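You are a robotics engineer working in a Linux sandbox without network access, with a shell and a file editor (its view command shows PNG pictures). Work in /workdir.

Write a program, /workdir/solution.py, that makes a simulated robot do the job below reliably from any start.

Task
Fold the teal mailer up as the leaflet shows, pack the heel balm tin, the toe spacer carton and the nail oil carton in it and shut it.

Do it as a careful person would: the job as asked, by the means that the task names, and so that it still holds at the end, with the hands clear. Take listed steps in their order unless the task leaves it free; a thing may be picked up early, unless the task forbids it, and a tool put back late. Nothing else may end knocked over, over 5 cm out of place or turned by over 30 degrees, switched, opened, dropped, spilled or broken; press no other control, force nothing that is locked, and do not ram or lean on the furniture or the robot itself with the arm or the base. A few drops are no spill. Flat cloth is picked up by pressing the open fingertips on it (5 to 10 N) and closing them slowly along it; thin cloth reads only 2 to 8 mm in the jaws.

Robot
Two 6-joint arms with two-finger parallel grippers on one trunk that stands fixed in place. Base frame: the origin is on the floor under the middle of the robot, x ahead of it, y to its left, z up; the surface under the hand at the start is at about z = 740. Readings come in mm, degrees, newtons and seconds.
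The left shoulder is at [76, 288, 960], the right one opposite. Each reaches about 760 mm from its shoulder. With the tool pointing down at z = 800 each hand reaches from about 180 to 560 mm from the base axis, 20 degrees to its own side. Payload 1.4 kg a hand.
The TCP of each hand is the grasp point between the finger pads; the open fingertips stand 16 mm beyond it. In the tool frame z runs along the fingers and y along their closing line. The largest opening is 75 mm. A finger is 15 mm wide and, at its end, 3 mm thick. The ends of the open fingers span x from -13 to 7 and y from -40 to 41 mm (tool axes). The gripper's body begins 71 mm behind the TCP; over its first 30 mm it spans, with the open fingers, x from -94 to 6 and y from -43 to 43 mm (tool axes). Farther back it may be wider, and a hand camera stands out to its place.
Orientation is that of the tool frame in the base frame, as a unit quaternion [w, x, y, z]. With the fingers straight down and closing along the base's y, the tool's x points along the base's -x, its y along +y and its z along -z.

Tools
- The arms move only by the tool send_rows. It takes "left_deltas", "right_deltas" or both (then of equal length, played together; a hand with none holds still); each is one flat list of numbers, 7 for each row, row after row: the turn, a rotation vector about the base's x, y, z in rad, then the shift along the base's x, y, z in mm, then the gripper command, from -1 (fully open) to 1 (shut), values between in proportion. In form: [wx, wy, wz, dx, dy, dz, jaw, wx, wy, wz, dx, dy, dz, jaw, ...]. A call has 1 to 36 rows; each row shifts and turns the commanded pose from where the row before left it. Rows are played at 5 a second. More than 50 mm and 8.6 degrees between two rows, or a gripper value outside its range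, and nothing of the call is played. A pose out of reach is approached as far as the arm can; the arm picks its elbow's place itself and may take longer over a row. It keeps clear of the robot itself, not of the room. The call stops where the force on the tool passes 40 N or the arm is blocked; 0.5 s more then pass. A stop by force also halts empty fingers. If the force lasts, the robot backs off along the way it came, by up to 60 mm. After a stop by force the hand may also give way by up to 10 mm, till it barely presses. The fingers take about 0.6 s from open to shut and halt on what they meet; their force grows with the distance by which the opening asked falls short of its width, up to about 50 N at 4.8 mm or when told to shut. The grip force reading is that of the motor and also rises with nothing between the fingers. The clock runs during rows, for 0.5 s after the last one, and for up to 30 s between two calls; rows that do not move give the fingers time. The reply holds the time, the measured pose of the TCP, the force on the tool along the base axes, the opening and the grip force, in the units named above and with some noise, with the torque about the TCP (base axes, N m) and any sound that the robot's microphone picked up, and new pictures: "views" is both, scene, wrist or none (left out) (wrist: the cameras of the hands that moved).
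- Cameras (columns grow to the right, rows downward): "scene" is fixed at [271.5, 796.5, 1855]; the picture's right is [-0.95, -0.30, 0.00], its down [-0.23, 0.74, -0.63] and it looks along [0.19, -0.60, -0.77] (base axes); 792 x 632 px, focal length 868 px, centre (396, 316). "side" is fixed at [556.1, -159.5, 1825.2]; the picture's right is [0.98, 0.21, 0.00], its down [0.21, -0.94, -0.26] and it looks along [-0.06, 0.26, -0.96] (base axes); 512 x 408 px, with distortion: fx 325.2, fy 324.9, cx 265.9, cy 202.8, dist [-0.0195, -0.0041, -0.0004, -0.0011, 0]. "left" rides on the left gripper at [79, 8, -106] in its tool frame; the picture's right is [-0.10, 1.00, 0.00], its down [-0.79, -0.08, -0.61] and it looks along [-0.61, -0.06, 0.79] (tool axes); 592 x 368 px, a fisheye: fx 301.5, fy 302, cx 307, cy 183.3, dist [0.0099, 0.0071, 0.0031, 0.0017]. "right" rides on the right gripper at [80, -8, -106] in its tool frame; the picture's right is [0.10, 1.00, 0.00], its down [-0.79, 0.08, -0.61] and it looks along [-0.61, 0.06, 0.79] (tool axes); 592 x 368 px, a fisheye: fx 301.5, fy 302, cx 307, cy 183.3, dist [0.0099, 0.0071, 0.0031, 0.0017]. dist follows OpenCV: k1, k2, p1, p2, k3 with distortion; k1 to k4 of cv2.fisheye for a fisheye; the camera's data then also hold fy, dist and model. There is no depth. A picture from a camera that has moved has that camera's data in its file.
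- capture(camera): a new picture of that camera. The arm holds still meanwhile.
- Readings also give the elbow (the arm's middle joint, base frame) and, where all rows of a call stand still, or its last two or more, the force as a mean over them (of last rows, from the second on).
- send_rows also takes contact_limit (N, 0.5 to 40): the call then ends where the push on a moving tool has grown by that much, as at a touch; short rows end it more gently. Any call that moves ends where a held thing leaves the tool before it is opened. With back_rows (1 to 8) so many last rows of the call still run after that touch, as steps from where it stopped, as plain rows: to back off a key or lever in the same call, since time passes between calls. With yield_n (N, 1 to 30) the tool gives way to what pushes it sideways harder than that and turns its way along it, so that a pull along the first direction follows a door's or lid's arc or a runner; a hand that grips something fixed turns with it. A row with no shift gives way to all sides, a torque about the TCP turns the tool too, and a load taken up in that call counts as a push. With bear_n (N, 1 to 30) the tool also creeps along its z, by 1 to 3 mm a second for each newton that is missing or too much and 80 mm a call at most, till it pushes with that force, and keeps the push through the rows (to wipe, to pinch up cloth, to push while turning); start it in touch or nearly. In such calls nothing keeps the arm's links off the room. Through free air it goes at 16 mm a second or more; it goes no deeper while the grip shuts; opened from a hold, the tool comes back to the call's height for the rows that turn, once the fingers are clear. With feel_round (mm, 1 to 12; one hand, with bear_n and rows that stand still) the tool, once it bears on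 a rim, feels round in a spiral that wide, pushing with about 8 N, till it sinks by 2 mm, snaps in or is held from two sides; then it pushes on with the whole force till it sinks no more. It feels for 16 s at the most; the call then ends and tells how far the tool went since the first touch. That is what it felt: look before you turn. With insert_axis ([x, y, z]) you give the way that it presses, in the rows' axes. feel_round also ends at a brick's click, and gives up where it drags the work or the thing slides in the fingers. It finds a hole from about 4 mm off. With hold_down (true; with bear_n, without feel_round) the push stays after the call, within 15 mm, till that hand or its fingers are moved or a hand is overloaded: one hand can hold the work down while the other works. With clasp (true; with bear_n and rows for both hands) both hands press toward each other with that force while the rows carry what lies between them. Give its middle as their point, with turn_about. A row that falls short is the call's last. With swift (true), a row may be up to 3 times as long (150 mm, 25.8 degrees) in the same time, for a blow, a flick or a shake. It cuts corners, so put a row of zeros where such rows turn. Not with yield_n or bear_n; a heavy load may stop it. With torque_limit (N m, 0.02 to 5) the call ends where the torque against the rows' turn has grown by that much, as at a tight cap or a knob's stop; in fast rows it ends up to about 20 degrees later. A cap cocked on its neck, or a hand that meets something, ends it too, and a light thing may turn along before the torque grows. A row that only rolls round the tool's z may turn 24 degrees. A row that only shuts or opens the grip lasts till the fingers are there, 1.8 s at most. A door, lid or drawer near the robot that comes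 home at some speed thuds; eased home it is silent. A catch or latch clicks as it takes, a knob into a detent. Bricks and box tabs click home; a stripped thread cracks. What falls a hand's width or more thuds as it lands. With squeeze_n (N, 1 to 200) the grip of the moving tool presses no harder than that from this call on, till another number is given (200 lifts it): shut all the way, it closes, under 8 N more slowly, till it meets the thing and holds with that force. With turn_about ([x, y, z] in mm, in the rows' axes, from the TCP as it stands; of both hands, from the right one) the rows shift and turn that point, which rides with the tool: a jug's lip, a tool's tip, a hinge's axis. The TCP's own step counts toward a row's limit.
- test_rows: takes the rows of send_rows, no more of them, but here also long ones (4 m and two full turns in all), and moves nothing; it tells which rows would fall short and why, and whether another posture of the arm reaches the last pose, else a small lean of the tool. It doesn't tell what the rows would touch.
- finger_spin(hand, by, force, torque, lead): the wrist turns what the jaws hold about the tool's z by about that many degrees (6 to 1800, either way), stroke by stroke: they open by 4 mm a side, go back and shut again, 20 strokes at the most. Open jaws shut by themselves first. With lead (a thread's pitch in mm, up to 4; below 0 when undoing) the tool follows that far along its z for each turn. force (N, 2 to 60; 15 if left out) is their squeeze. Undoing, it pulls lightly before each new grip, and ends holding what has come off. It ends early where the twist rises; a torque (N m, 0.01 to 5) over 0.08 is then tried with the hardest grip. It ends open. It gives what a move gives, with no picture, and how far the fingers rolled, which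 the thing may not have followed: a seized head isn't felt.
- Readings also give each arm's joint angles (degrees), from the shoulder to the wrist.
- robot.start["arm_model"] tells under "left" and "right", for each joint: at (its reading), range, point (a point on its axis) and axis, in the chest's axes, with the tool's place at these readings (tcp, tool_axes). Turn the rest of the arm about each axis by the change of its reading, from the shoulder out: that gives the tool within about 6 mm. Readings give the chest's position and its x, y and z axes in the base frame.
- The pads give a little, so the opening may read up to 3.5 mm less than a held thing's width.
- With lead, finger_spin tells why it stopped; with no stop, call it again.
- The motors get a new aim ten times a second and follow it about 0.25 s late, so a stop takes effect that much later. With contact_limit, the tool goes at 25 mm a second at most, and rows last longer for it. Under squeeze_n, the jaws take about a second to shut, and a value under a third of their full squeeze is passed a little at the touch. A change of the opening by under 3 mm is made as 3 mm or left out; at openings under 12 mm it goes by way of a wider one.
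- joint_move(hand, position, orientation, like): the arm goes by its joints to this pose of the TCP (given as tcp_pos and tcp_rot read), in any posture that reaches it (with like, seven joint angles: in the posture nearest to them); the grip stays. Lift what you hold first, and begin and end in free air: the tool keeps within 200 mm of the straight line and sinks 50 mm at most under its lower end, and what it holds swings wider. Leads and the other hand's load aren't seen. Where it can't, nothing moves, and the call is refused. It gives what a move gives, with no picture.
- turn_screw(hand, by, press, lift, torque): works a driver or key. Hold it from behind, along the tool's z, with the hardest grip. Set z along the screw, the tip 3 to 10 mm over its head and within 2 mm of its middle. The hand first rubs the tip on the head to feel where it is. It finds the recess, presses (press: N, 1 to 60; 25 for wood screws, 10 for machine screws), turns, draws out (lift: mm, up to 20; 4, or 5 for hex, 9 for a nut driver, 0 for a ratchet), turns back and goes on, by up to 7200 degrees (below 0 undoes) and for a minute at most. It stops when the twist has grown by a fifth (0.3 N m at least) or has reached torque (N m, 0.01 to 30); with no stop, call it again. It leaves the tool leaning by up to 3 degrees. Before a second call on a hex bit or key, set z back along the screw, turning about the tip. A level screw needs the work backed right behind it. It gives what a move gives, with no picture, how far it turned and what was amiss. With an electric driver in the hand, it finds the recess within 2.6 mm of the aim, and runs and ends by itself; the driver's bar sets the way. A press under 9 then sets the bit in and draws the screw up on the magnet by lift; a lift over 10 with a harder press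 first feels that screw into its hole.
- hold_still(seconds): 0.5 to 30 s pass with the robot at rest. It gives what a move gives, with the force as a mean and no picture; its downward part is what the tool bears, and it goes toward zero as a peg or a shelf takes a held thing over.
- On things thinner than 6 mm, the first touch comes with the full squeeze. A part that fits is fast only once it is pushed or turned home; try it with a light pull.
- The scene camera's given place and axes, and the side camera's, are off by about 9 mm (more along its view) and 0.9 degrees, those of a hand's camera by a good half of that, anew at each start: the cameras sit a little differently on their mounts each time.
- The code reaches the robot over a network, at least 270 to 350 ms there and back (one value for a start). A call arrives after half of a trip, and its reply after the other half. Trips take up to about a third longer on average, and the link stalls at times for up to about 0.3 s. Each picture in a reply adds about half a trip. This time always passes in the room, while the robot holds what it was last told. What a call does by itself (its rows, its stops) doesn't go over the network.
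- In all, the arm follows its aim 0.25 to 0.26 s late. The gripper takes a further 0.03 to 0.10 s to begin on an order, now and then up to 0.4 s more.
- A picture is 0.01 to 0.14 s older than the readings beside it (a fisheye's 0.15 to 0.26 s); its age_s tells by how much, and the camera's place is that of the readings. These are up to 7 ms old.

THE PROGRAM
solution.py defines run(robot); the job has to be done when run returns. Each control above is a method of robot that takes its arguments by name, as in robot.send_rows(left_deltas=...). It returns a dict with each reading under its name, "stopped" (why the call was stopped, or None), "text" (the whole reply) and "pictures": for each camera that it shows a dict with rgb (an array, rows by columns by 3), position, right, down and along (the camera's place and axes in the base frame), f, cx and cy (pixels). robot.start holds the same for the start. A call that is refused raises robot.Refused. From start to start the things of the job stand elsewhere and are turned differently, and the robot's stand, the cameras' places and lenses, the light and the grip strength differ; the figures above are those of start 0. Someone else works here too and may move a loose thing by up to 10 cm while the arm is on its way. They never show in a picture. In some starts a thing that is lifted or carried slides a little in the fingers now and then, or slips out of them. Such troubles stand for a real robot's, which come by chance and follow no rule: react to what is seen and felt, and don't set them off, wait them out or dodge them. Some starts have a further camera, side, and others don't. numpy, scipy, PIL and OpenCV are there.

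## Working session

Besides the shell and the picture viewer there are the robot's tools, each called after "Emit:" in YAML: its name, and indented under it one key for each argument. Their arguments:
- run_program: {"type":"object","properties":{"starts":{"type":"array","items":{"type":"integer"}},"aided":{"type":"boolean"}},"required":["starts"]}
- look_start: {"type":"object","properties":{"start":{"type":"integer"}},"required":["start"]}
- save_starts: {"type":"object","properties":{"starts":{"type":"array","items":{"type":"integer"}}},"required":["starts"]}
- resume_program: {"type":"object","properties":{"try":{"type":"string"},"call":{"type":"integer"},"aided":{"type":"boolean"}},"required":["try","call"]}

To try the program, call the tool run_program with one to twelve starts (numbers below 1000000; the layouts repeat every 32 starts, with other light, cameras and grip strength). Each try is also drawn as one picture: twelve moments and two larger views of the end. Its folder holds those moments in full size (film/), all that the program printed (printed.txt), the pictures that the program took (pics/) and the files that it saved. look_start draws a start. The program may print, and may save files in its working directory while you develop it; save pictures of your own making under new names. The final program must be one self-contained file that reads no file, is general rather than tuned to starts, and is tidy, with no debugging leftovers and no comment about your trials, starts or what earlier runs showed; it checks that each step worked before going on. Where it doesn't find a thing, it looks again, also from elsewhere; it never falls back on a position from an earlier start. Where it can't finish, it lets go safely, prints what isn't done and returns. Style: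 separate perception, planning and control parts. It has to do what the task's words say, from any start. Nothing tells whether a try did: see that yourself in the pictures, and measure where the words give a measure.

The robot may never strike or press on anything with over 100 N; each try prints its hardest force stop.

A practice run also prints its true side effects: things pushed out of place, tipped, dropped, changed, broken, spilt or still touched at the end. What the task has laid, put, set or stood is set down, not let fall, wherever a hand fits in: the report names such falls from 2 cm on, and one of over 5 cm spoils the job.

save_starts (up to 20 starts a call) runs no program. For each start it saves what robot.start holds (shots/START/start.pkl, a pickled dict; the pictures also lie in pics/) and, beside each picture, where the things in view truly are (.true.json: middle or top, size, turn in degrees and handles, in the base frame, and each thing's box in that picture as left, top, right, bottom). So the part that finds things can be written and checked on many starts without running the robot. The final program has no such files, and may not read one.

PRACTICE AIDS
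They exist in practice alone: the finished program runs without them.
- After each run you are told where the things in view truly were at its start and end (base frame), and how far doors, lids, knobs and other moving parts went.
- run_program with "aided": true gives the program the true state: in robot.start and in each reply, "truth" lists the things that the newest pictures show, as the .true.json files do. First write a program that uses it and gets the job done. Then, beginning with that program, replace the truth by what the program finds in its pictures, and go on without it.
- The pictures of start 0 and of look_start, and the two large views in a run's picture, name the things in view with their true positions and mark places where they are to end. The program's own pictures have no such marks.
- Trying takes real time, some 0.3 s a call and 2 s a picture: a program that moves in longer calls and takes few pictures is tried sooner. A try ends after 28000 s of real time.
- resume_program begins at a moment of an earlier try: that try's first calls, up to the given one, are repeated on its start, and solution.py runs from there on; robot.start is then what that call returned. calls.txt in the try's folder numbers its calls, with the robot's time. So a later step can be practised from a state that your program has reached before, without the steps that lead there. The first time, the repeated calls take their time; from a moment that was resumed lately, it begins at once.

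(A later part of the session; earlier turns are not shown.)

```bash
cd /workdir && wc -l src/* && cat src/70_job*
```

```text
   100 src/10_geom.py
   116 src/20_arm.py
   147 src/30_mailer.py
   265 src/40_sight.py
   139 src/42_sight2.py
   163 src/44_things.py
   353 src/50_plan.py
    69 src/52_places.py
   471 src/55_moves.py
   264 src/56_moves2.py
   313 src/60_control.py
   355 src/70_job.py
     7 src/90_main.py
  2762 total
# ======================================================================
# The job: which step is due, and whether it has worked
# ======================================================================

LOOKOUTS = [vec(swing, *arm, 90, 0) for arm in ((5, 90, 82), (25, 65, 70)) for swing in (10, 45, -20)]
UPRIGHT, SQUARE_WING, BENT_TUCK = 72., 79., 33.
REACH = 670.


def sweep_postures(*values):
    return dict(zip(fold_front_ear.limits, values))


class Job:
    def __init__(self, hands):
        self.m, self.box = hands, hands.box
        self.tin = Item('heel balm tin', 'green', (50, 50, 17), 10.)
        self.toe = Item('toe spacer carton', 'orange', (76, 42, 17), 8.)
        self.nail = Item('nail oil carton', 'purple', (84, 30, 18), 8.)
        self.items, self.board = (self.tin, self.toe, self.nail), Item('board', 'wood', (240, 130, 8))
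        self.floorplan, self.board_home, self.stowed, self.count = None, None, {}, collections.Counter()
        self.for_packing, self.in_reserve = FOR_THE_LID, OUT_OF_THE_WAY

    def steps(self):
        """The leaflet's steps: name, the test whether it is done, and what brings it nearer."""
        yield 'find the things', lambda: self.floorplan is not None, self.survey
        yield 'fold up the front wall', partial(self.folded, 'front', UPRIGHT), self.front_wall
        yield 'fold up the back wall', self.back_stands, self.back_wall
        for side in (1, -1):
            yield f'fold in the {FLANK[side]} ears', partial(self.ears_in, side), partial(self.side_wall, side)
        for side in (-1, 1):
            yield f'lock the {FLANK[side]} side wall', partial(self.locked, side), partial(self.side_wall, side)
        for item in self.items:
            yield f'pack the {item.name}', partial(self.packed, item), partial(self.pack, item)
        yield from self.lid_flaps()
        yield 'shut the lid', self.is_shut, self.lid

    def lid_flaps(self):
        for side, flank in FLANK.items():
            yield f'bend the {flank} wing', partial(self.folded, flank + ' wing', SQUARE_WING), partial(self.wing, side)
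        yield 'bend the tuck', partial(self.folded, 'tuck', BENT_TUCK), self.tuck

    def folded(self, name, angle):
        return self.box[name] > angle

    def work(self):
        """Goes through the steps in their order; gives the names of those that are not done."""
        steps = list(self.steps())
        for number, (name, done, advance) in enumerate(steps):
            for _ in range(16):
                if done():
                    break
                try:
                    advance()
                    self.stand_back()
                except Trouble as trouble:
                    print(f'{name}: {trouble}')
                    self.recover()
            if not done():
                self.give_up()
                return [step[0] for step in steps[number:]]
        return []

    def give_up(self):
        """Lays back what the right hand carries, and takes both hands away."""
        load = self.m.load
        try:
            if load:
                set_down(self.m, load.item.bottom * Z, 70., load.flip, frame=load.item.place)
        except Trouble as trouble:
            print(f'laying back the {load.item.name}: {trouble}')
        self.recover()

    def stand_back(self):
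        """Parks the free hands and looks at the mailer, if need be also from elsewhere."""
        free = [hand for hand in SIDE if hand not in self.m.grips]
        for q in [PARK] + LOOKOUTS[:1]:
            for hand in free:
                self.m.park(hand, q)
            if self.m.observe(*SIDE):
                for item, place in self.stowed.items():
                    item.place = self.box.absolute(place)
                return
        raise Trouble('the mailer is not seen')

    def recover(self):
        """Takes both hands off the mailer and looks at it."""
        m = self.m
        for _ in range(3):
            try:
                m.relax()
                for hand in sorted(SIDE, key=lambda h: h in m.grips):
                    m.withdraw(hand)
                return self.stand_back()
            except Trouble as trouble:
                print(f'letting go: {trouble}')
                m.observe(*SIDE)

    def attempt(self, move, options, least):
        """Makes a move in the best way near one of the options, if that leaves enough room."""
        choice, room = tune(self.m, move, options)
        if room >= least:
            move(self.m, **choice)
        return room >= least

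    def perform(self, move, *options, **fixed):
        if not self.attempt(move, [{**option, **fixed} for option in options or [{}]], -25.):
            raise Trouble('there is no room to ' + move.__name__.replace('_', ' '))

    def harder(self, name, first, step, last):
        """A value that grows each time the same fold has to be made again."""
        self.count[name] += 1
        return min(first + step * (self.count[name] - 1), last)

    # Finding things

    def survey(self):
        m = self.m
        self.stand_back()
        for item in self.items:
            if not self.locate(item):
                raise Trouble(f'the {item.name} is not seen')
        middle = np.mean([item.place[:2] for item in self.items], 0)
        self.find_board([(*spot, item.place[2] + 90.)
                         for item in (self.toe, self.nail) for spot in (middle, item.place[:2])])
        self.board_home = self.board.place
        near = table_edge(m.pictures, m.sight.mean, self.box.place[0] - 50.)
        self.floorplan = Floorplan(near, max(np.vstack(self.box.outlines())[:, 0].max() + 25., 700.))

    def find_board(self, seeds):
        self.board.place, _ = find_thing(self.m.pictures, self.m.sight.mean, self.board, seeds, 25.)
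        self.m.blocks = [self.board, *self.items]

    def spot(self, item):
        """Searches the latest pictures for an item; tells whether they show it."""
        pictures, state = self.m.pictures, self.m.sight.mean
        seeds = [(*spot, 0.) for spot in strongest_spots(pictures, state, item.colour, item.top, 32, 3, FARTHEST)]
        place, agreement, roll = max(((*find_thing(pictures, state, item.laid(roll, item.bottom), seeds, 20.), roll)
                                      for roll in range(0, 360, 90 if item.handled else 360)), key=lambda fit: fit[1])
        if agreement >= .2:
            self.note(item, place, roll)
        return agreement >= .2

    def note(self, item, place, roll):
        item.place = place
        self.stowed.pop(item, None)
        if self.box.locked and self.box.holds(item):
            self.stowed[item] = self.box.relative(place)
        on_board = self.floorplan is None or self.board.gap(frame_of(place)[1]) == 0.
        item.lay(roll, CARD if item in self.stowed else self.board.top * on_board)

    def inspect(self, item):
        """Looks from close by at where an item is thought to lie; tells whether it is seen."""
        spot = self.box.absolute(.7 * Y * self.box.relative(item.place)) if self.box.holds(item) else item.place
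        if not self.attempt(hover, [dict(spot=spot, swing=swing) for swing in (0, 50, -50)], -10.):
            return False
        self.m.observe('right')
        self.m.park('right')
        return self.spot(item)

    def locate(self, item, closely=False):
        """Looks for an item, if need be also from elsewhere; tells whether it is seen."""
        if self.spot(item) and not closely or closely and self.inspect(item):
            return True
        for q in LOOKOUTS:
            self.m.park('right', q)
            self.m.observe('right')
            if self.spot(item) and (not closely or self.inspect(item)):
                return True
        return False

    # Moving and holding the mailer

    def bring(self, station, exactly=False):
        """Slides the mailer toward the best place for a station; tells whether it did."""
        fuss = .5 if exactly else (.5 if self.m.grips else 1.2) * (1. + .25 * self.count[station])
        goal = self.floorplan.better_place(self.m, station, fuss)
        if goal is None or (np.abs(goal - self.box.place) < fuss * vec(8., 8., 3.)).all():
            return False
        self.count[station] += 1
        route = self.floorplan.route(self.m, goal)
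        for hand in list(self.m.grips):
            if not self.attempt(slide, [dict(hand=hand, route=route)], -8.):
                self.free(hand)
            return True
        for count, least in ((8, 4.), (6, 4.), (4, 4.), (3, -10.)):
            options = [dict(hand=hand, camera=camera, along=along, route=route[:count])
                       for along in (0, -55, 55) for camera in (1, -1) for hand in SIDE]
            if self.attempt(carry, options, least):
                return True
        return False

    def free(self, *hands):
        for hand in hands:
            release(self.m, hand)
            self.m.park(hand)

    # The folds

    def front_wall(self):
        if self.box['front'] < 14.:
            level = (3.2, 4.2, 2.2)[(self.count['pry'] - self.count['drag']) % 3]
            options = [dict(hand=hand, camera=camera, along=along, level=level)
                       for hand in SIDE for camera in (1, -1) for along in (-50, 50)]
            self.count['pry'] += 1
            if not self.attempt(pry_up, options, -3. * self.count['drag']):
                self.drag()
        elif not self.bring(FOR_END_WALLS):
            self.perform(set_front_wall, hand='left', camera=1, angle=self.harder('front', 150., 5., 160.))

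    def drag(self):
        _, y, yaw = self.box.place
        self.count['drag'] += 1
        goal = self.floorplan.better_place(self.m, Station((405, np.clip(y, 60, 260), yaw), (20, 80, .1)), -1.)
        self.perform(drag_blank, *(dict(hand=hand, camera=camera) for camera in (180, 90, 270) for hand in SIDE),
                     route=self.floorplan.route(self.m, goal))

    def back_stands(self):
        tries = self.count['back']
        return self.box['back'] > max(86.5 - 2. * tries, UPRIGHT) and (self.box['lid'] < 10. or tries > 5)

    def back_wall(self):
        if 'right' not in self.m.grips:
            if self.bring(FOR_END_WALLS):
                return
            self.perform(pin_for_lid, lean_u=-30. if self.box['lid'] > 10. else -38.)
        if self.box['back'] + .6 * self.box['lid'] < 10.:
            return self.perform(lift_lid, gently=self.harder('lift', 5.5, 1., 10.))
        self.perform(set_back_wall, angle=self.harder('back', 157., 3., 163.))

    def open_ears(self, side):
        return [end for end in ('front', 'back') if self.box[f'{FLANK[side]} {end} ear'] < UPRIGHT]

    def ears_in(self, side):
        return not self.open_ears(side)

    def locked(self, side):
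        return FLANK[side] + ' outer' in self.box.locked

    def side_wall(self, side):
        hand, holder = FLANK[side], FLANK[-side]
        rolled = self.box[hand + ' top'] + self.box[hand + ' inner']
        if self.m.clicks and self.box[hand + ' outer'] > 75. and rolled > 160.:
            self.m.clicks = 0
            return note_locked(self.box, side)
        self.free(hand)
        if (side < 0 or holder not in self.m.grips) and self.bring(FOR_SIDE_WALLS):
            return
        if holder not in self.m.grips:
            self.perform(hold, hand=holder, camera=-side, lean=30., along=-side * 63., tilt=11.)
        raised = self.box[hand + ' outer'] > 25.
        if not raised and self.open_ears(side):
            for end in self.open_ears(side):
                self.perform({'front': fold_front_ear, 'back': fold_back_ear}[end], side=side,
                             angle=self.harder((end, side), 159., 5., 169.))
        elif self.box['back'] < (86. if raised else 80.) - self.count['stand']:
            self.perform(stand_back_wall, side=side, push=self.harder('stand', 3.5, 1., 6.))
        else:
            self.perform(roll_side_wall if raised else raise_side_wall, side=side)

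    def packed(self, item):
        """Whether an item lies in the mailer, clear of where the tuck and the wings will go."""
        if item not in self.stowed:
            return False
        u, v, yaw = self.stowed[item]
        extent = item.half if item.round else np.abs(rz(yaw)[:2, :2]) @ item.half
        return (u - extent[0] > -55. and abs(v) + extent[1] < 86.) or self.count[item] > 1

    def slot(self, item):
        """Where along the mailer an item has most room."""
        def room(v):
            spot = frame_of(self.box.absolute(v * Y))[1]
            return min((other.gap(spot) for other in self.stowed if other is not item), default=0.)

        return max(np.arange(53., -54., -1.), key=room)

    def pack(self, item):
        m = self.m
        if m.grips:
            return self.bring(self.for_packing) or self.free(*SIDE)
        if not m.load and not self.ready_to_take(item):
            return
        v, facings = self.slot(item), (-90, -135, 180) if item.round else (180,)
        self.count[item] += self.stowed.pop(item, None) is not None
        item.handled = True
        if m.load:
            self.perform(put_in, *(dict(facing=facing) for facing in facings), v=v)
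        else:
            self.perform(pack, *(dict(flip=flip, facing=facing, lean=lean) for facing in facings
                                 for lean in ((20, 38) if item.round else (38,)) for flip in item.flips),
                         item=item, v=v)
        item.place = self.box.absolute(v * Y)
        item.lay(item.roll, CARD)
        m.blocks = [self.board, *self.items]
        self.stand_back()
        self.spot(item)

    def ready_to_take(self, item):
        """Finds an item and makes room for taking it; tells whether it is to be taken now."""
        if not self.locate(item, item.handled):
            if not self.box.holds(item):
                raise Trouble(f'the {item.name} is not seen')
            print(f'the {item.name} left the hand over the mailer and is seen nowhere: it may not be packed')
            self.note(item, self.box.absolute(self.slot(item) * Y), 0)
        for other in self.items[self.items.index(item) + 1:]:
            self.spot(other)
        self.find_board([self.board.place])
        return not (self.packed(item) or self.bring(self.for_packing) or self.draw_near(item) or self.make_way(item))

    def draw_near(self, item):
        """Draws the board nearer, but never far out of its place, if an item is out of reach; tells whether it did."""
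        drawn = np.linalg.norm((self.board.place - self.board_home)[:2])
        if np.linalg.norm((item.place - shoulder('right'))[:2]) + drawn < REACH or drawn > 27.:
            return False
        self.count['board'] += 1
        options = [dict(board=self.board, distance=46. - drawn)]
        return self.count['board'] < 5 and self.attempt(draw_board, options, -10.)

    def make_way(self, item):
        """Slides the mailer to the other place for packing if it is in the way of taking an item."""
        room = room_to_take(self.m, item, self.box.place)
        if room >= 10. or room > room_to_take(self.m, item, self.in_reserve.ideal) - 2.:
            return False
        self.for_packing, self.in_reserve = self.in_reserve, self.for_packing
        return self.bring(self.for_packing, exactly=True)

    def perform_on_lid(self, move, **choice):
        """Makes a move at the lid, or first slides the mailer to where there is room for it."""
        if self.bring(FOR_THE_LID) or tune(self.m, move, [choice])[1] < 0. and self.bring(FOR_THE_LID, exactly=True):
            return
        self.count[move, choice['side']] += 1
        self.perform(move, choice)

    def wing(self, side):
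        postures = sweep_postures(*{1: (3, 33, 220, -53, -15, 249), -1: (-1, 46, 144, -53, 27, 257)}[side])
        self.perform_on_lid(fold_wing, **postures, side=side, camera=-side,
                            angle=min(169. + 3. * self.count[fold_wing, side], 175.))

    def tuck(self):
        self.perform_on_lid(fold_tuck, side=-1, camera=-1, angle=115.)

    def lid(self):
        """A lid that has sprung open again has its flaps put right and is bent, before it is led down anew."""
        tries, flaps_due = self.count[lead_tuck_in, -1], [fold for _, done, fold in self.lid_flaps() if not done()]
        if self.box['lid'] >= 68.:
            self.perform(press_lid, dict(hand='right'), dict(hand='left'), push=self.harder('press', 14., 4., 22.))
        elif self.box['lid'] > 30. or tries <= self.count[bend_lid, 1]:
            self.perform_on_lid(lead_tuck_in, side=-1, camera=-1)
        elif flaps_due:
            flaps_due[0]()
        else:
            self.perform_on_lid(bend_lid, side=1, camera=-1)

    def is_shut(self):
        return 'lid' in self.box.locked or self.count['press'] > 1 and self.box['lid'] > 88.
```

```bash
cd /workdir && cat src/60_control* && sed -n 370,520p src/55_moves*
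```

```text
# ======================================================================
# Control: the real arms
# ======================================================================

JOINT_FRICTION = vec(.3, .65, .45, .3, .4, .4)           # degrees of lag
FLEX = 0.25                                              # mm per N that the readings don't show
UNREAD_SAGS = (0., 4., 8.)                               # mm that a hand may hang lower than it is thought to
HARDEST_GRIP = 200.
ROWS_PER_CALL = 36
OUT_OF_REACH = re.compile(r'(left|right) hand out of reach.*short by ([\d.]+) mm and ([\d.]+)')


def row_between(last, command):
    p, R, jaw = command
    return np.r_[np.radians(turn_of(R @ last[1].T)), p - last[0], jaw]


def short_of(asked, measured, mm, degrees):
    """The pose that falls short of the one asked by so much, toward the measured one."""
    shift, turn = measured[0] - asked[0], turn_of(measured[1] @ asked[1].T)
    return (asked[0] + shift * mm / max(np.linalg.norm(shift), mm, 1e-6),
            rotation(turn * degrees / max(np.linalg.norm(turn), degrees, 1e-6)) @ asked[1])


class Hands(Mover):
    """Moves the soft arms along waypoints, making up for friction, load and offsets."""

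    def __init__(self, robot, sight):
        super().__init__(Mailer(FOR_SIDE_WALLS.ideal), {}, [])
        self.robot, self.sight, self.reading = robot, sight, robot.start
        self.commanded, self.aim, self.lag, self.trim = {}, {}, {}, {}
        self.clicks, self.touched, self.pictures, self.unsure = 0, False, [], set()
        for hand in SIDE:
            self.start_afresh(hand)

    def first_look(self):
        self.pictures = [Picture(camera, self.reading['pictures'][camera], self.reading) for camera in MOUNT]
        for picture in self.pictures[1:]:
            self.sight.calibrate_mount(picture)
        self.sight.update(self.pictures, self.box, True)
        self.restate()

    def read_pose(self, hand):
        return tool_pose(self.reading, hand)

    def read_joints(self, hand):
        return inverse(hand, *self.read_pose(hand))[0]

    def start_afresh(self, hand):
        """Takes the measured pose for the commanded one."""
        self.commanded[hand] = self.read_pose(hand)
        self.aim[hand] = self.read_joints(hand)
        self.lag[hand], self.trim[hand] = np.zeros(6), np.zeros(6)
        self.stance[hand] = free_way(hand, self.aim[hand] + self.offsets[hand], self.reading[hand + '_width'])
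        self.stance[hand].shut = self.carries(hand)

    def carries(self, hand):
        return hand == 'right' and self.load is not None

    def lose_load(self):
        """An item that has left the fingers is to be looked for under them."""
        if self.load:
            self.load.item.place = self.read_pose('right')[0] * (X + Y)
        self.load = None

    def restate(self):
        """Brings the stances in line with what is now known of the joints' offsets."""
        self.offsets = {hand: joint_offsets(self.sight.mean, hand) for hand in SIDE}
        for hand, way in self.stance.items():
            *_, p, way.R = forward(hand, self.aim[hand] + self.offsets[hand])
            way.at = p + way.R @ way.point

    def command_for(self, hand, q, jaw, push=0.):
        """The pose and grip to command for the arm to get to the true joint angles q."""
        aim = q - self.offsets[hand]
        self.lag[hand] = np.clip(self.lag[hand] + 3. * (aim - self.aim[hand]),
                                 -JOINT_FRICTION, JOINT_FRICTION)
        self.aim[hand] = aim
        asked = np.clip(aim + self.lag[hand] + self.trim[hand] + push, JOINT_LOW + .3, JOINT_HIGH - .3)
        return *forward(hand, asked)[4:], jaw

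    def in_rows(self, commands):
        """Each hand's list of commands, filled in so that one row leads from each to the next."""
        filled, last = {hand: [] for hand in commands}, dict(self.commanded)
        for poses in zip(*commands.values()):
            rows = {hand: row_between(last[hand], pose) for hand, pose in zip(commands, poses)}
            count = 1 + int(max(max(np.linalg.norm(row[:3]) / .146, np.linalg.norm(row[3:6]) / 48.)
                                for row in rows.values()))
            for hand, row in rows.items():
                p, R, *_ = last[hand]
                filled[hand] += [(p + share * row[3:6], rotation(share * np.degrees(row[:3])) @ R, row[6])
                                 for share in np.arange(1., count + 1.) / count]
                last[hand] = filled[hand][-1]
        return filled

    def play(self, commands, options):
        """One call.  Gives how many commands were played, and by how much a hand fell short of the last."""
        rows = {hand: list(map(row_between, [self.commanded[hand]] + poses, poses[:ROWS_PER_CALL]))
                for hand, poses in commands.items()}
        deltas = {hand + '_deltas': np.ravel(rows[hand]).tolist() for hand in rows}
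        try:
            self.reading = self.robot.send_rows(**deltas, views='none', **options)
        except self.robot.Refused as refusal:
            for hand in commands:
                self.start_afresh(hand)
            self.unsure.update(commands)
            raise Trouble(f'the robot refuses a move: {refusal}') from refusal
        text, stopped = self.reading['text'], self.reading['stopped']
        self.clicks += text.count('click')
        short = {hand: (float(mm), float(degrees)) for hand, mm, degrees in OUT_OF_REACH.findall(text)}
        last_row = re.search(r'row (\d+)', text) if stopped or short else None
        count = int(last_row.group(1)) if last_row else ROWS_PER_CALL
        self.commanded.update({hand: poses[:count][-1][:2] for hand, poses in commands.items()})
        for hand in short:
            self.commanded[hand] = short_of(self.commanded[hand], self.read_pose(hand), *short[hand])
        self.unsure.update(SIDE if stopped else short)
        return count, max((mm for mm, _ in short.values()), default=0.)

    def send(self, commands, **options):
        """Plays commands.  A slight shortfall, or card that slides out of the fingers, is no reason to break off."""
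        stops = 0
        while any(commands.values()):
            commands = self.in_rows(commands)
            count, short = self.play(commands, options)
            stopped = self.reading['stopped']
            stops += bool(stopped)
            commands = {hand: poses[count:] for hand, poses in commands.items()}
            serious = stopped and (self.load or 'left the tool' not in stopped)
            if serious or stops > 6 or short > 20.:
                for hand in SIDE if stopped else commands:
                    self.start_afresh(hand)
                if stopped and 'left the tool' in stopped:
                    self.lose_load()
                raise Trouble(f"the {' and '.join(commands)} arm was stopped: {stopped or 'out of reach'}")
            if stopped:
                length = max(map(len, commands.values()))
                again = {hand: [(*self.commanded[hand], self.jaw(hand))] for hand in SIDE}
                commands = {hand: again[hand] + commands.get(hand, again[hand] * length) for hand in SIDE}
                self.commanded = {hand: self.read_pose(hand) for hand in SIDE}

    def move(self, hand, *ways, still=0, squeeze=None, brace=0.):
        """With brace, the other hand meets that share of the level push as it comes."""
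        commands, forces, self.touched = {hand: []}, [], True
        for way in ways:
            track, _ = self.advance(hand, way)
            postures, _ = inverse(hand, track.p, track.R)
            pushes = wind_up(hand, postures, track.point, track.force)
            commands[hand] += [self.command_for(hand, q, self.jaw(hand, opening), push)
                               for q, push, opening in zip(postures, pushes, track.opening)]
            forces += list(track.force)
        if brace:
            other = OTHER[hand]
            way, q = self.stance[other], self.aim[other] + self.offsets[other]
            pushes = wind_up(other, q[None], way.point[None], way.force - brace * np.array(forces) * (X + Y))
            commands[other] = [self.command_for(other, q, self.jaw(other), push) for push in pushes]
        self.send({h: c + c[-1:] * still for h, c in commands.items()},
                  **({'squeeze_n': squeeze} if squeeze else {}))

    def jaw(self, hand, opening=None):
        way = self.stance[hand]
        opening = way.opening if opening is None else opening
        return 1. if way.shut else float(np.clip(1. - 2. * opening / OPEN, -1., 1.))

    def travel(self, hand, goal):
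        """Goes through free air to a full waypoint.  After a stop, that shows what the commanded pose truly is."""
        q_to, _ = inverse(hand, goal.tcp(), goal.R)
        route = free_route(self, hand, self.aim[hand] + self.offsets[hand], q_to,
                           max(goal.opening, self.stance[hand].opening), 45. * bool(self.load))
        self.stance[hand] = goal
        commands = []
        for a, b in zip(route, route[1:]):
            fine = a + np.linspace(0., 1., 9)[:, None] * (b - a)
            *_, p, R = forward(hand, fine)
            count = max(8. * np.linalg.norm(np.diff(p, axis=0), axis=1).max() / 42.,
                        8. * max(np.linalg.norm(turn_of(m)) for m in R[1:] @ transposed(R[:-1])) / 7.6)
            for share in np.arange(1., int(count) + 2.) / (int(count) + 1.):
                commands.append(self.command_for(hand, a + share * (b - a), self.jaw(hand)))
        self.send({hand: commands + commands[-1:] * 2})
        if np.abs(self.aim[hand] - self.read_joints(hand)).max() > 1.5:
            self.send({hand: commands[-1:] * 3})
        if hand in self.unsure and np.linalg.norm(self.shortfall(hand)) > 7.:
            self.commanded[hand] = forward(hand, self.read_joints(hand) + self.lag[hand] + self.trim[hand])[4:]
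            self.send({hand: commands[-1:] * 4})
        self.unsure.discard(hand)
        error = np.clip(self.aim[hand] - self.read_joints(hand), -1.5, 1.5)
        self.trim[hand] += error - np.clip(error, -.3, .3)

    def reach(self, hand, way):
        self.travel(hand, way.following(free_way(hand, PARK, self.stance[hand].opening), self.box.place))

    def is_at(self, hand, q):
        return np.abs(self.aim[hand] + self.offsets[hand] - q).max() < 6.

    def park(self, hand, q=PARK):
        goal = free_way(hand, q, self.stance[hand].opening)
        goal.shut = self.stance[hand].shut
        if not self.is_at(hand, q):
            self.travel(hand, goal)

    def relax(self):
        for hand in sorted(SIDE, key=lambda h: h in self.grips):
            if self.stance[hand].force.any():
                self.move(hand, Way(force=NO_FORCE), still=1)

    def withdraw(self, hand):
        """Lets go of the mailer and backs away; an item stays in the fingers."""
        if self.is_at(hand, PARK):
            return
        width = self.reading[hand + '_width']
        self.grips.pop(hand, None)
        if hand == 'right' and width < 10.:
            self.lose_load()
        if not self.carries(hand) and (width > .3 or self.stance[hand].shut):
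            self.move(hand, Way(opening=np.clip(width + 12., 26., OPEN), shut=False, rows=4))
        back_away(self, **tune(self, back_away, [dict(hand=hand)], trials=40)[0])

    def shortfall(self, hand):
        """From where the hand's tool point truly is to where it is to be."""
        way = self.stance[hand]
        *_, p, R = forward(hand, self.read_joints(hand) + self.offsets[hand])
        return way.at - (p + R @ way.point - FLEX * way.force)

    def measured(self, hand):
        """Where the tool point has got to, in the mailer's frame."""
        return self.here(hand)[0] - self.shortfall(hand) @ frame_of(self.box.place)[0]

    def width(self, hand, _):
        return self.reading[hand + '_width']

    def push_home(self, hand, direction, most=14.):
        """Pushes harder until the tool point has got as far as it is to go in this direction."""
        turn, _ = frame_of(self.box.place)
        for _ in range(7):
            missing = self.shortfall(hand) @ turn @ direction
            force = self.stance[hand].force @ turn
            if missing < 1. or force @ direction >= most:
                break
            self.move(hand, Way(force=force + direction * min(0.4 * missing + .3, 3.)), still=1)

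    def check_down(self, hand, name, tolerance):
        missing = -self.shortfall(hand)[2]
        if missing > tolerance:
            raise Trouble(f'{name} stops {missing:.0f} mm short')

    def until_clicks(self, count, attempts):
        """Hands out the attempts until so many clicks have been heard since the last time."""
        for attempt in attempts:
            if self.clicks >= count:
                break
            yield attempt
        if self.clicks < count:
            raise Trouble('the tabs do not click home')
        self.clicks = 0

    def check_grip(self, hand, low, high):
        width = self.reading[hand + '_width']
        if not low <= width <= high:
            raise Trouble(f'the {hand} fingers stand {width:.0f} mm apart, not {low:.0f} to {high:.0f}')

    def imagine(self, folds):
        pass

    def photograph(self, *cameras):
        return [Picture(camera, self.robot.capture(camera=camera)['pictures'][camera], self.reading)
                for camera in cameras]

    def observe(self, *hands):
        """Takes new pictures and finds the mailer in them; tells whether they show it."""
        self.pictures = self.photograph('scene', *hands)
        seen = self.sight.update(self.pictures, self.box, self.touched)
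        self.touched = not seen
        self.restate()
        return seen

    def look(self, hand):
        """The last look before a hand touches the mailer, if need be with the other hand's camera too."""
        expected = self.box.place
        if not (self.observe(hand) or self.observe(*SIDE)):
            raise Trouble('the mailer is not seen')
        check_unmoved('mailer', [expected], self.box.place, 25., 10.)

    def confirm(self, hand, folds):
        """Takes creases for fast if a close look shows them at these angles."""
        self.look(hand)
        if self.sight.bears_out(self.pictures, self.box, folds):
            self.box.lock(folds)

    def look_at(self, item):
        """The last look before the right hand takes an item; the mailer's walls hide one that lies in it."""
        if self.box.holds(item):
            within = self.box.relative(item.place)
            self.look('right')
            item.place = self.box.absolute(within)
            return
        pictures = self.photograph('right')
        self.sight.prepare(pictures)
        self.restate()
        place, agreement = max((find_thing(pictures, self.sight.mean, item.laid(item.roll, item.bottom + sag),
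                                           [item.place], 10., 6. * (not item.round)) for sag in UNREAD_SAGS),
                               key=lambda fit: fit[1])
        if agreement < .2:
            raise Trouble(f'the {item.name} is not where it was')
        expected = item.place, item.from_close_by
        item.place = item.from_close_by = place
        check_unmoved(item.name, expected, place, 18., 180. if item.round else 16.)


def check_unmoved(name, expected, found, shift, turn):
    """A thing has to be found near one of the places at which it is expected."""
    off = found - np.array(expected)
    if ((np.linalg.norm(off[:, :2], axis=1) > shift) | (np.abs(wrap(off[:, 2])) > turn)).all():
        raise Trouble(f'the {name} has moved')


def side_panels(side):
    return [f'{FLANK[side]} {part}' for part in ('outer', 'top', 'inner', 'front ear', 'back ear')]


def note_locked(box, side):
    box.lock({'front': 90., **dict(zip(side_panels(side), (90., 87., 93., 90., 90.)))})


def on_side_wall(m, side, lean, along, wall, roll, radius, tilt, opening, force):
    """The waypoint at which the inner finger holds a side wall at an angle, rolled over by another."""
    outer, top, inner, *_ = side_panels(side)
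    fork, folds = Fork(outer, -side, lean, 0.), {outer: wall, top: roll / 2, inner: roll / 2}
    spot, normal = m.box.folded(folds).on_panel(inner, along, side * (173.1 + radius))
    return Way(spot - CARD / 2 * normal, fork.axes(tilt), fork.inner(opening + 6. * (roll < 90.)), opening,
               force=force * normal, folds=folds, step=14.)


@tunable(lean=(-10, 29, 45), along=(-35, -8, 35))
def raise_side_wall(m, side, lean, along):
    """While the other hand tips the mailer, the fingers get under a side wall and swing it up."""
    def pushing(wall, roll, radius, tilt, force):
        return on_side_wall(m, side, lean, along, wall, roll, radius, tilt, 0., force)

    hand, under = FLANK[side], vec(along, side * 212., 12.)
    first = pushing(0., 0., 40., 52., 0.)
    m.reach(hand, Way(under + vec(0., side * 50., 35.), first.R, first.point, 0.,
                      touch=dict.fromkeys(side_panels(side), ANYHOW)))
    m.look(hand)
    tip_up(m, OTHER[hand], side, 11.)
    m.move(hand, Way(under + side * 35 * Y, folds={hand + ' outer': 20.}), Way(under))
    m.move(hand, pushing(28., 5., 42., 52., 1.5))
    tip_up(m, OTHER[hand], side, -11.)
    last = pushing(rest_after(90.), 0., 42., 52., 0.)
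    m.move(hand, pushing(45., 8., 42., 52., 1.7), pushing(65., 8., 38., 48., 1.8), pushing(90., 10., 30., 42., 2.5),
           pushing(65., 4., 38., 48., .8), last, Way(last.at + side * 45 * Y))


@tunable(lean=(48, 49, 51), along=(26, 36, 40), first_lean=(-10, 29, 50))
def roll_side_wall(m, side, lean, along, first_lean):
    """Rolls a raised side wall over the ears and presses its tabs home with a sliding pinch and the palm."""
    hand = FLANK[side]
    outer, top, inner, *_ = side_panels(side)
    fork, rolled = Fork(outer, -side, lean, 0.), m.box[top] + m.box[inner]

    def pushing(wall, roll, *more):
        share = np.clip((wall + roll - 50.) / 110., 0., 1.)
        return on_side_wall(m, side, first_lean + share * (lean - first_lean), along - 40. * (1. - share),
                            wall, max(roll, rolled), *more)

    def outside():
        return pushing(m.box[outer], 0., 42., 52., 0., 0.)

    first = outside()
    m.reach(hand, Way(first.at + vec(0., side * 40., rolled / 3), first.R, first.point, 0.,
                      touch=dict.fromkeys(side_panels(side), WITH_PALM)))
    m.look(hand)
    m.move(hand, outside(), pushing(max(65., m.box[outer]), 8., 38., 48., 0., 1.), pushing(88., 10., 42., 35., 0., 2.))
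    m.move(hand, pushing(92., 45., 47., 25., 60., 4.), pushing(92., 70., 47., 18., 70., 4.),
           pushing(91., 95., 47., 12., 64., 4.))

    def pinching(roll, tilt):
        way = pushing(90., roll, 47., tilt, 0., 0.)
        way.opening = (HALF_WIDTH + CARD / 2 - side * way.at[1]) / cos(tilt) + 2.
        way.point, way.force = fork.inner(way.opening), 4. * cos(roll - 90.) * -Z - Z
        return way

    m.move(hand, pinching(115., 10.), pinching(135., 6.), pinching(155., 3.))
    seat = vec(along - (TIP - PALM)[2] * sin(lean), side * 99.8, WALL + CARD + 4.)
    m.move(hand, Way(seat - side * 6 * Y + 6 * Z, fork.axes(0.), PALM, 23., force=-Z, step=4.))
    for squeeze, push in m.until_clicks(2, ((12., 22.), (9., 28.), (15., 30.), (7., 30.))):
        m.move(hand, Way(force=-Z), Way(opening=23., shut=False, rows=2), Way(seat - side * 4 * Y + 13 * Z))
        m.move(hand, Way(seat + 13 * Z, opening=9., shut=True, folds={top: 90., inner: 90.}), still=3,
               squeeze=HARDEST_GRIP)
        m.move(hand, Way(rows=2), Way(seat, force=-push * Z), still=3, squeeze=squeeze)
    m.move(hand, Way(force=-6 * Z))
    m.move(hand, Way(opening=9., shut=True), still=2, squeeze=HARDEST_GRIP)
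    note_locked(m.box, side)
    m.grips[hand] = open_and_leave, 30., 65., 40.


def open_and_leave(m, hand, opening=40., back=62., up=0.):
    m.move(hand, Way(force=NO_FORCE), Way(opening=opening, shut=False, rows=3))
    at, R = m.here(hand)
    m.move(hand, Way(at + up * Z - back * R[:, 2]))


@tunable(lean_u=(0, 12, 45), lean_v=(10, 62, 65), camera=(60, 179, 300))
def stand_back_wall(m, side, lean_u, lean_v, camera, push):
    """Nudges the back wall on until its ears rest on the base."""
    hand, R = FLANK[side], posture(lean_u, side * lean_v, side * camera)

    def pushing(angle, force):
        return fingertip_on(m, 'back', 108., side * 88., {'back': angle}, R, force, step=8.)

    clear = pushing(m.box['back'], 0.)
    m.reach(hand, Way(clear.at + 18 * X - 40 * R[:, 2], R, clear.point, 0.,
                      touch=dict.fromkeys(('back', 'lid', hand + ' wing'), FROM_OUTSIDE)))
    m.look(hand)
    m.move(hand, Way(pushing(m.box['back'], 0.).at + 18 * X), pushing(m.box['back'], 0.), pushing(93., push), still=1)
    m.push_home(hand, -X, push + 2.)
    m.move(hand, Way(pushing(90., 0.).at + 18 * X, force=NO_FORCE), Way(clear.at + 18 * X - 40 * R[:, 2]))
```

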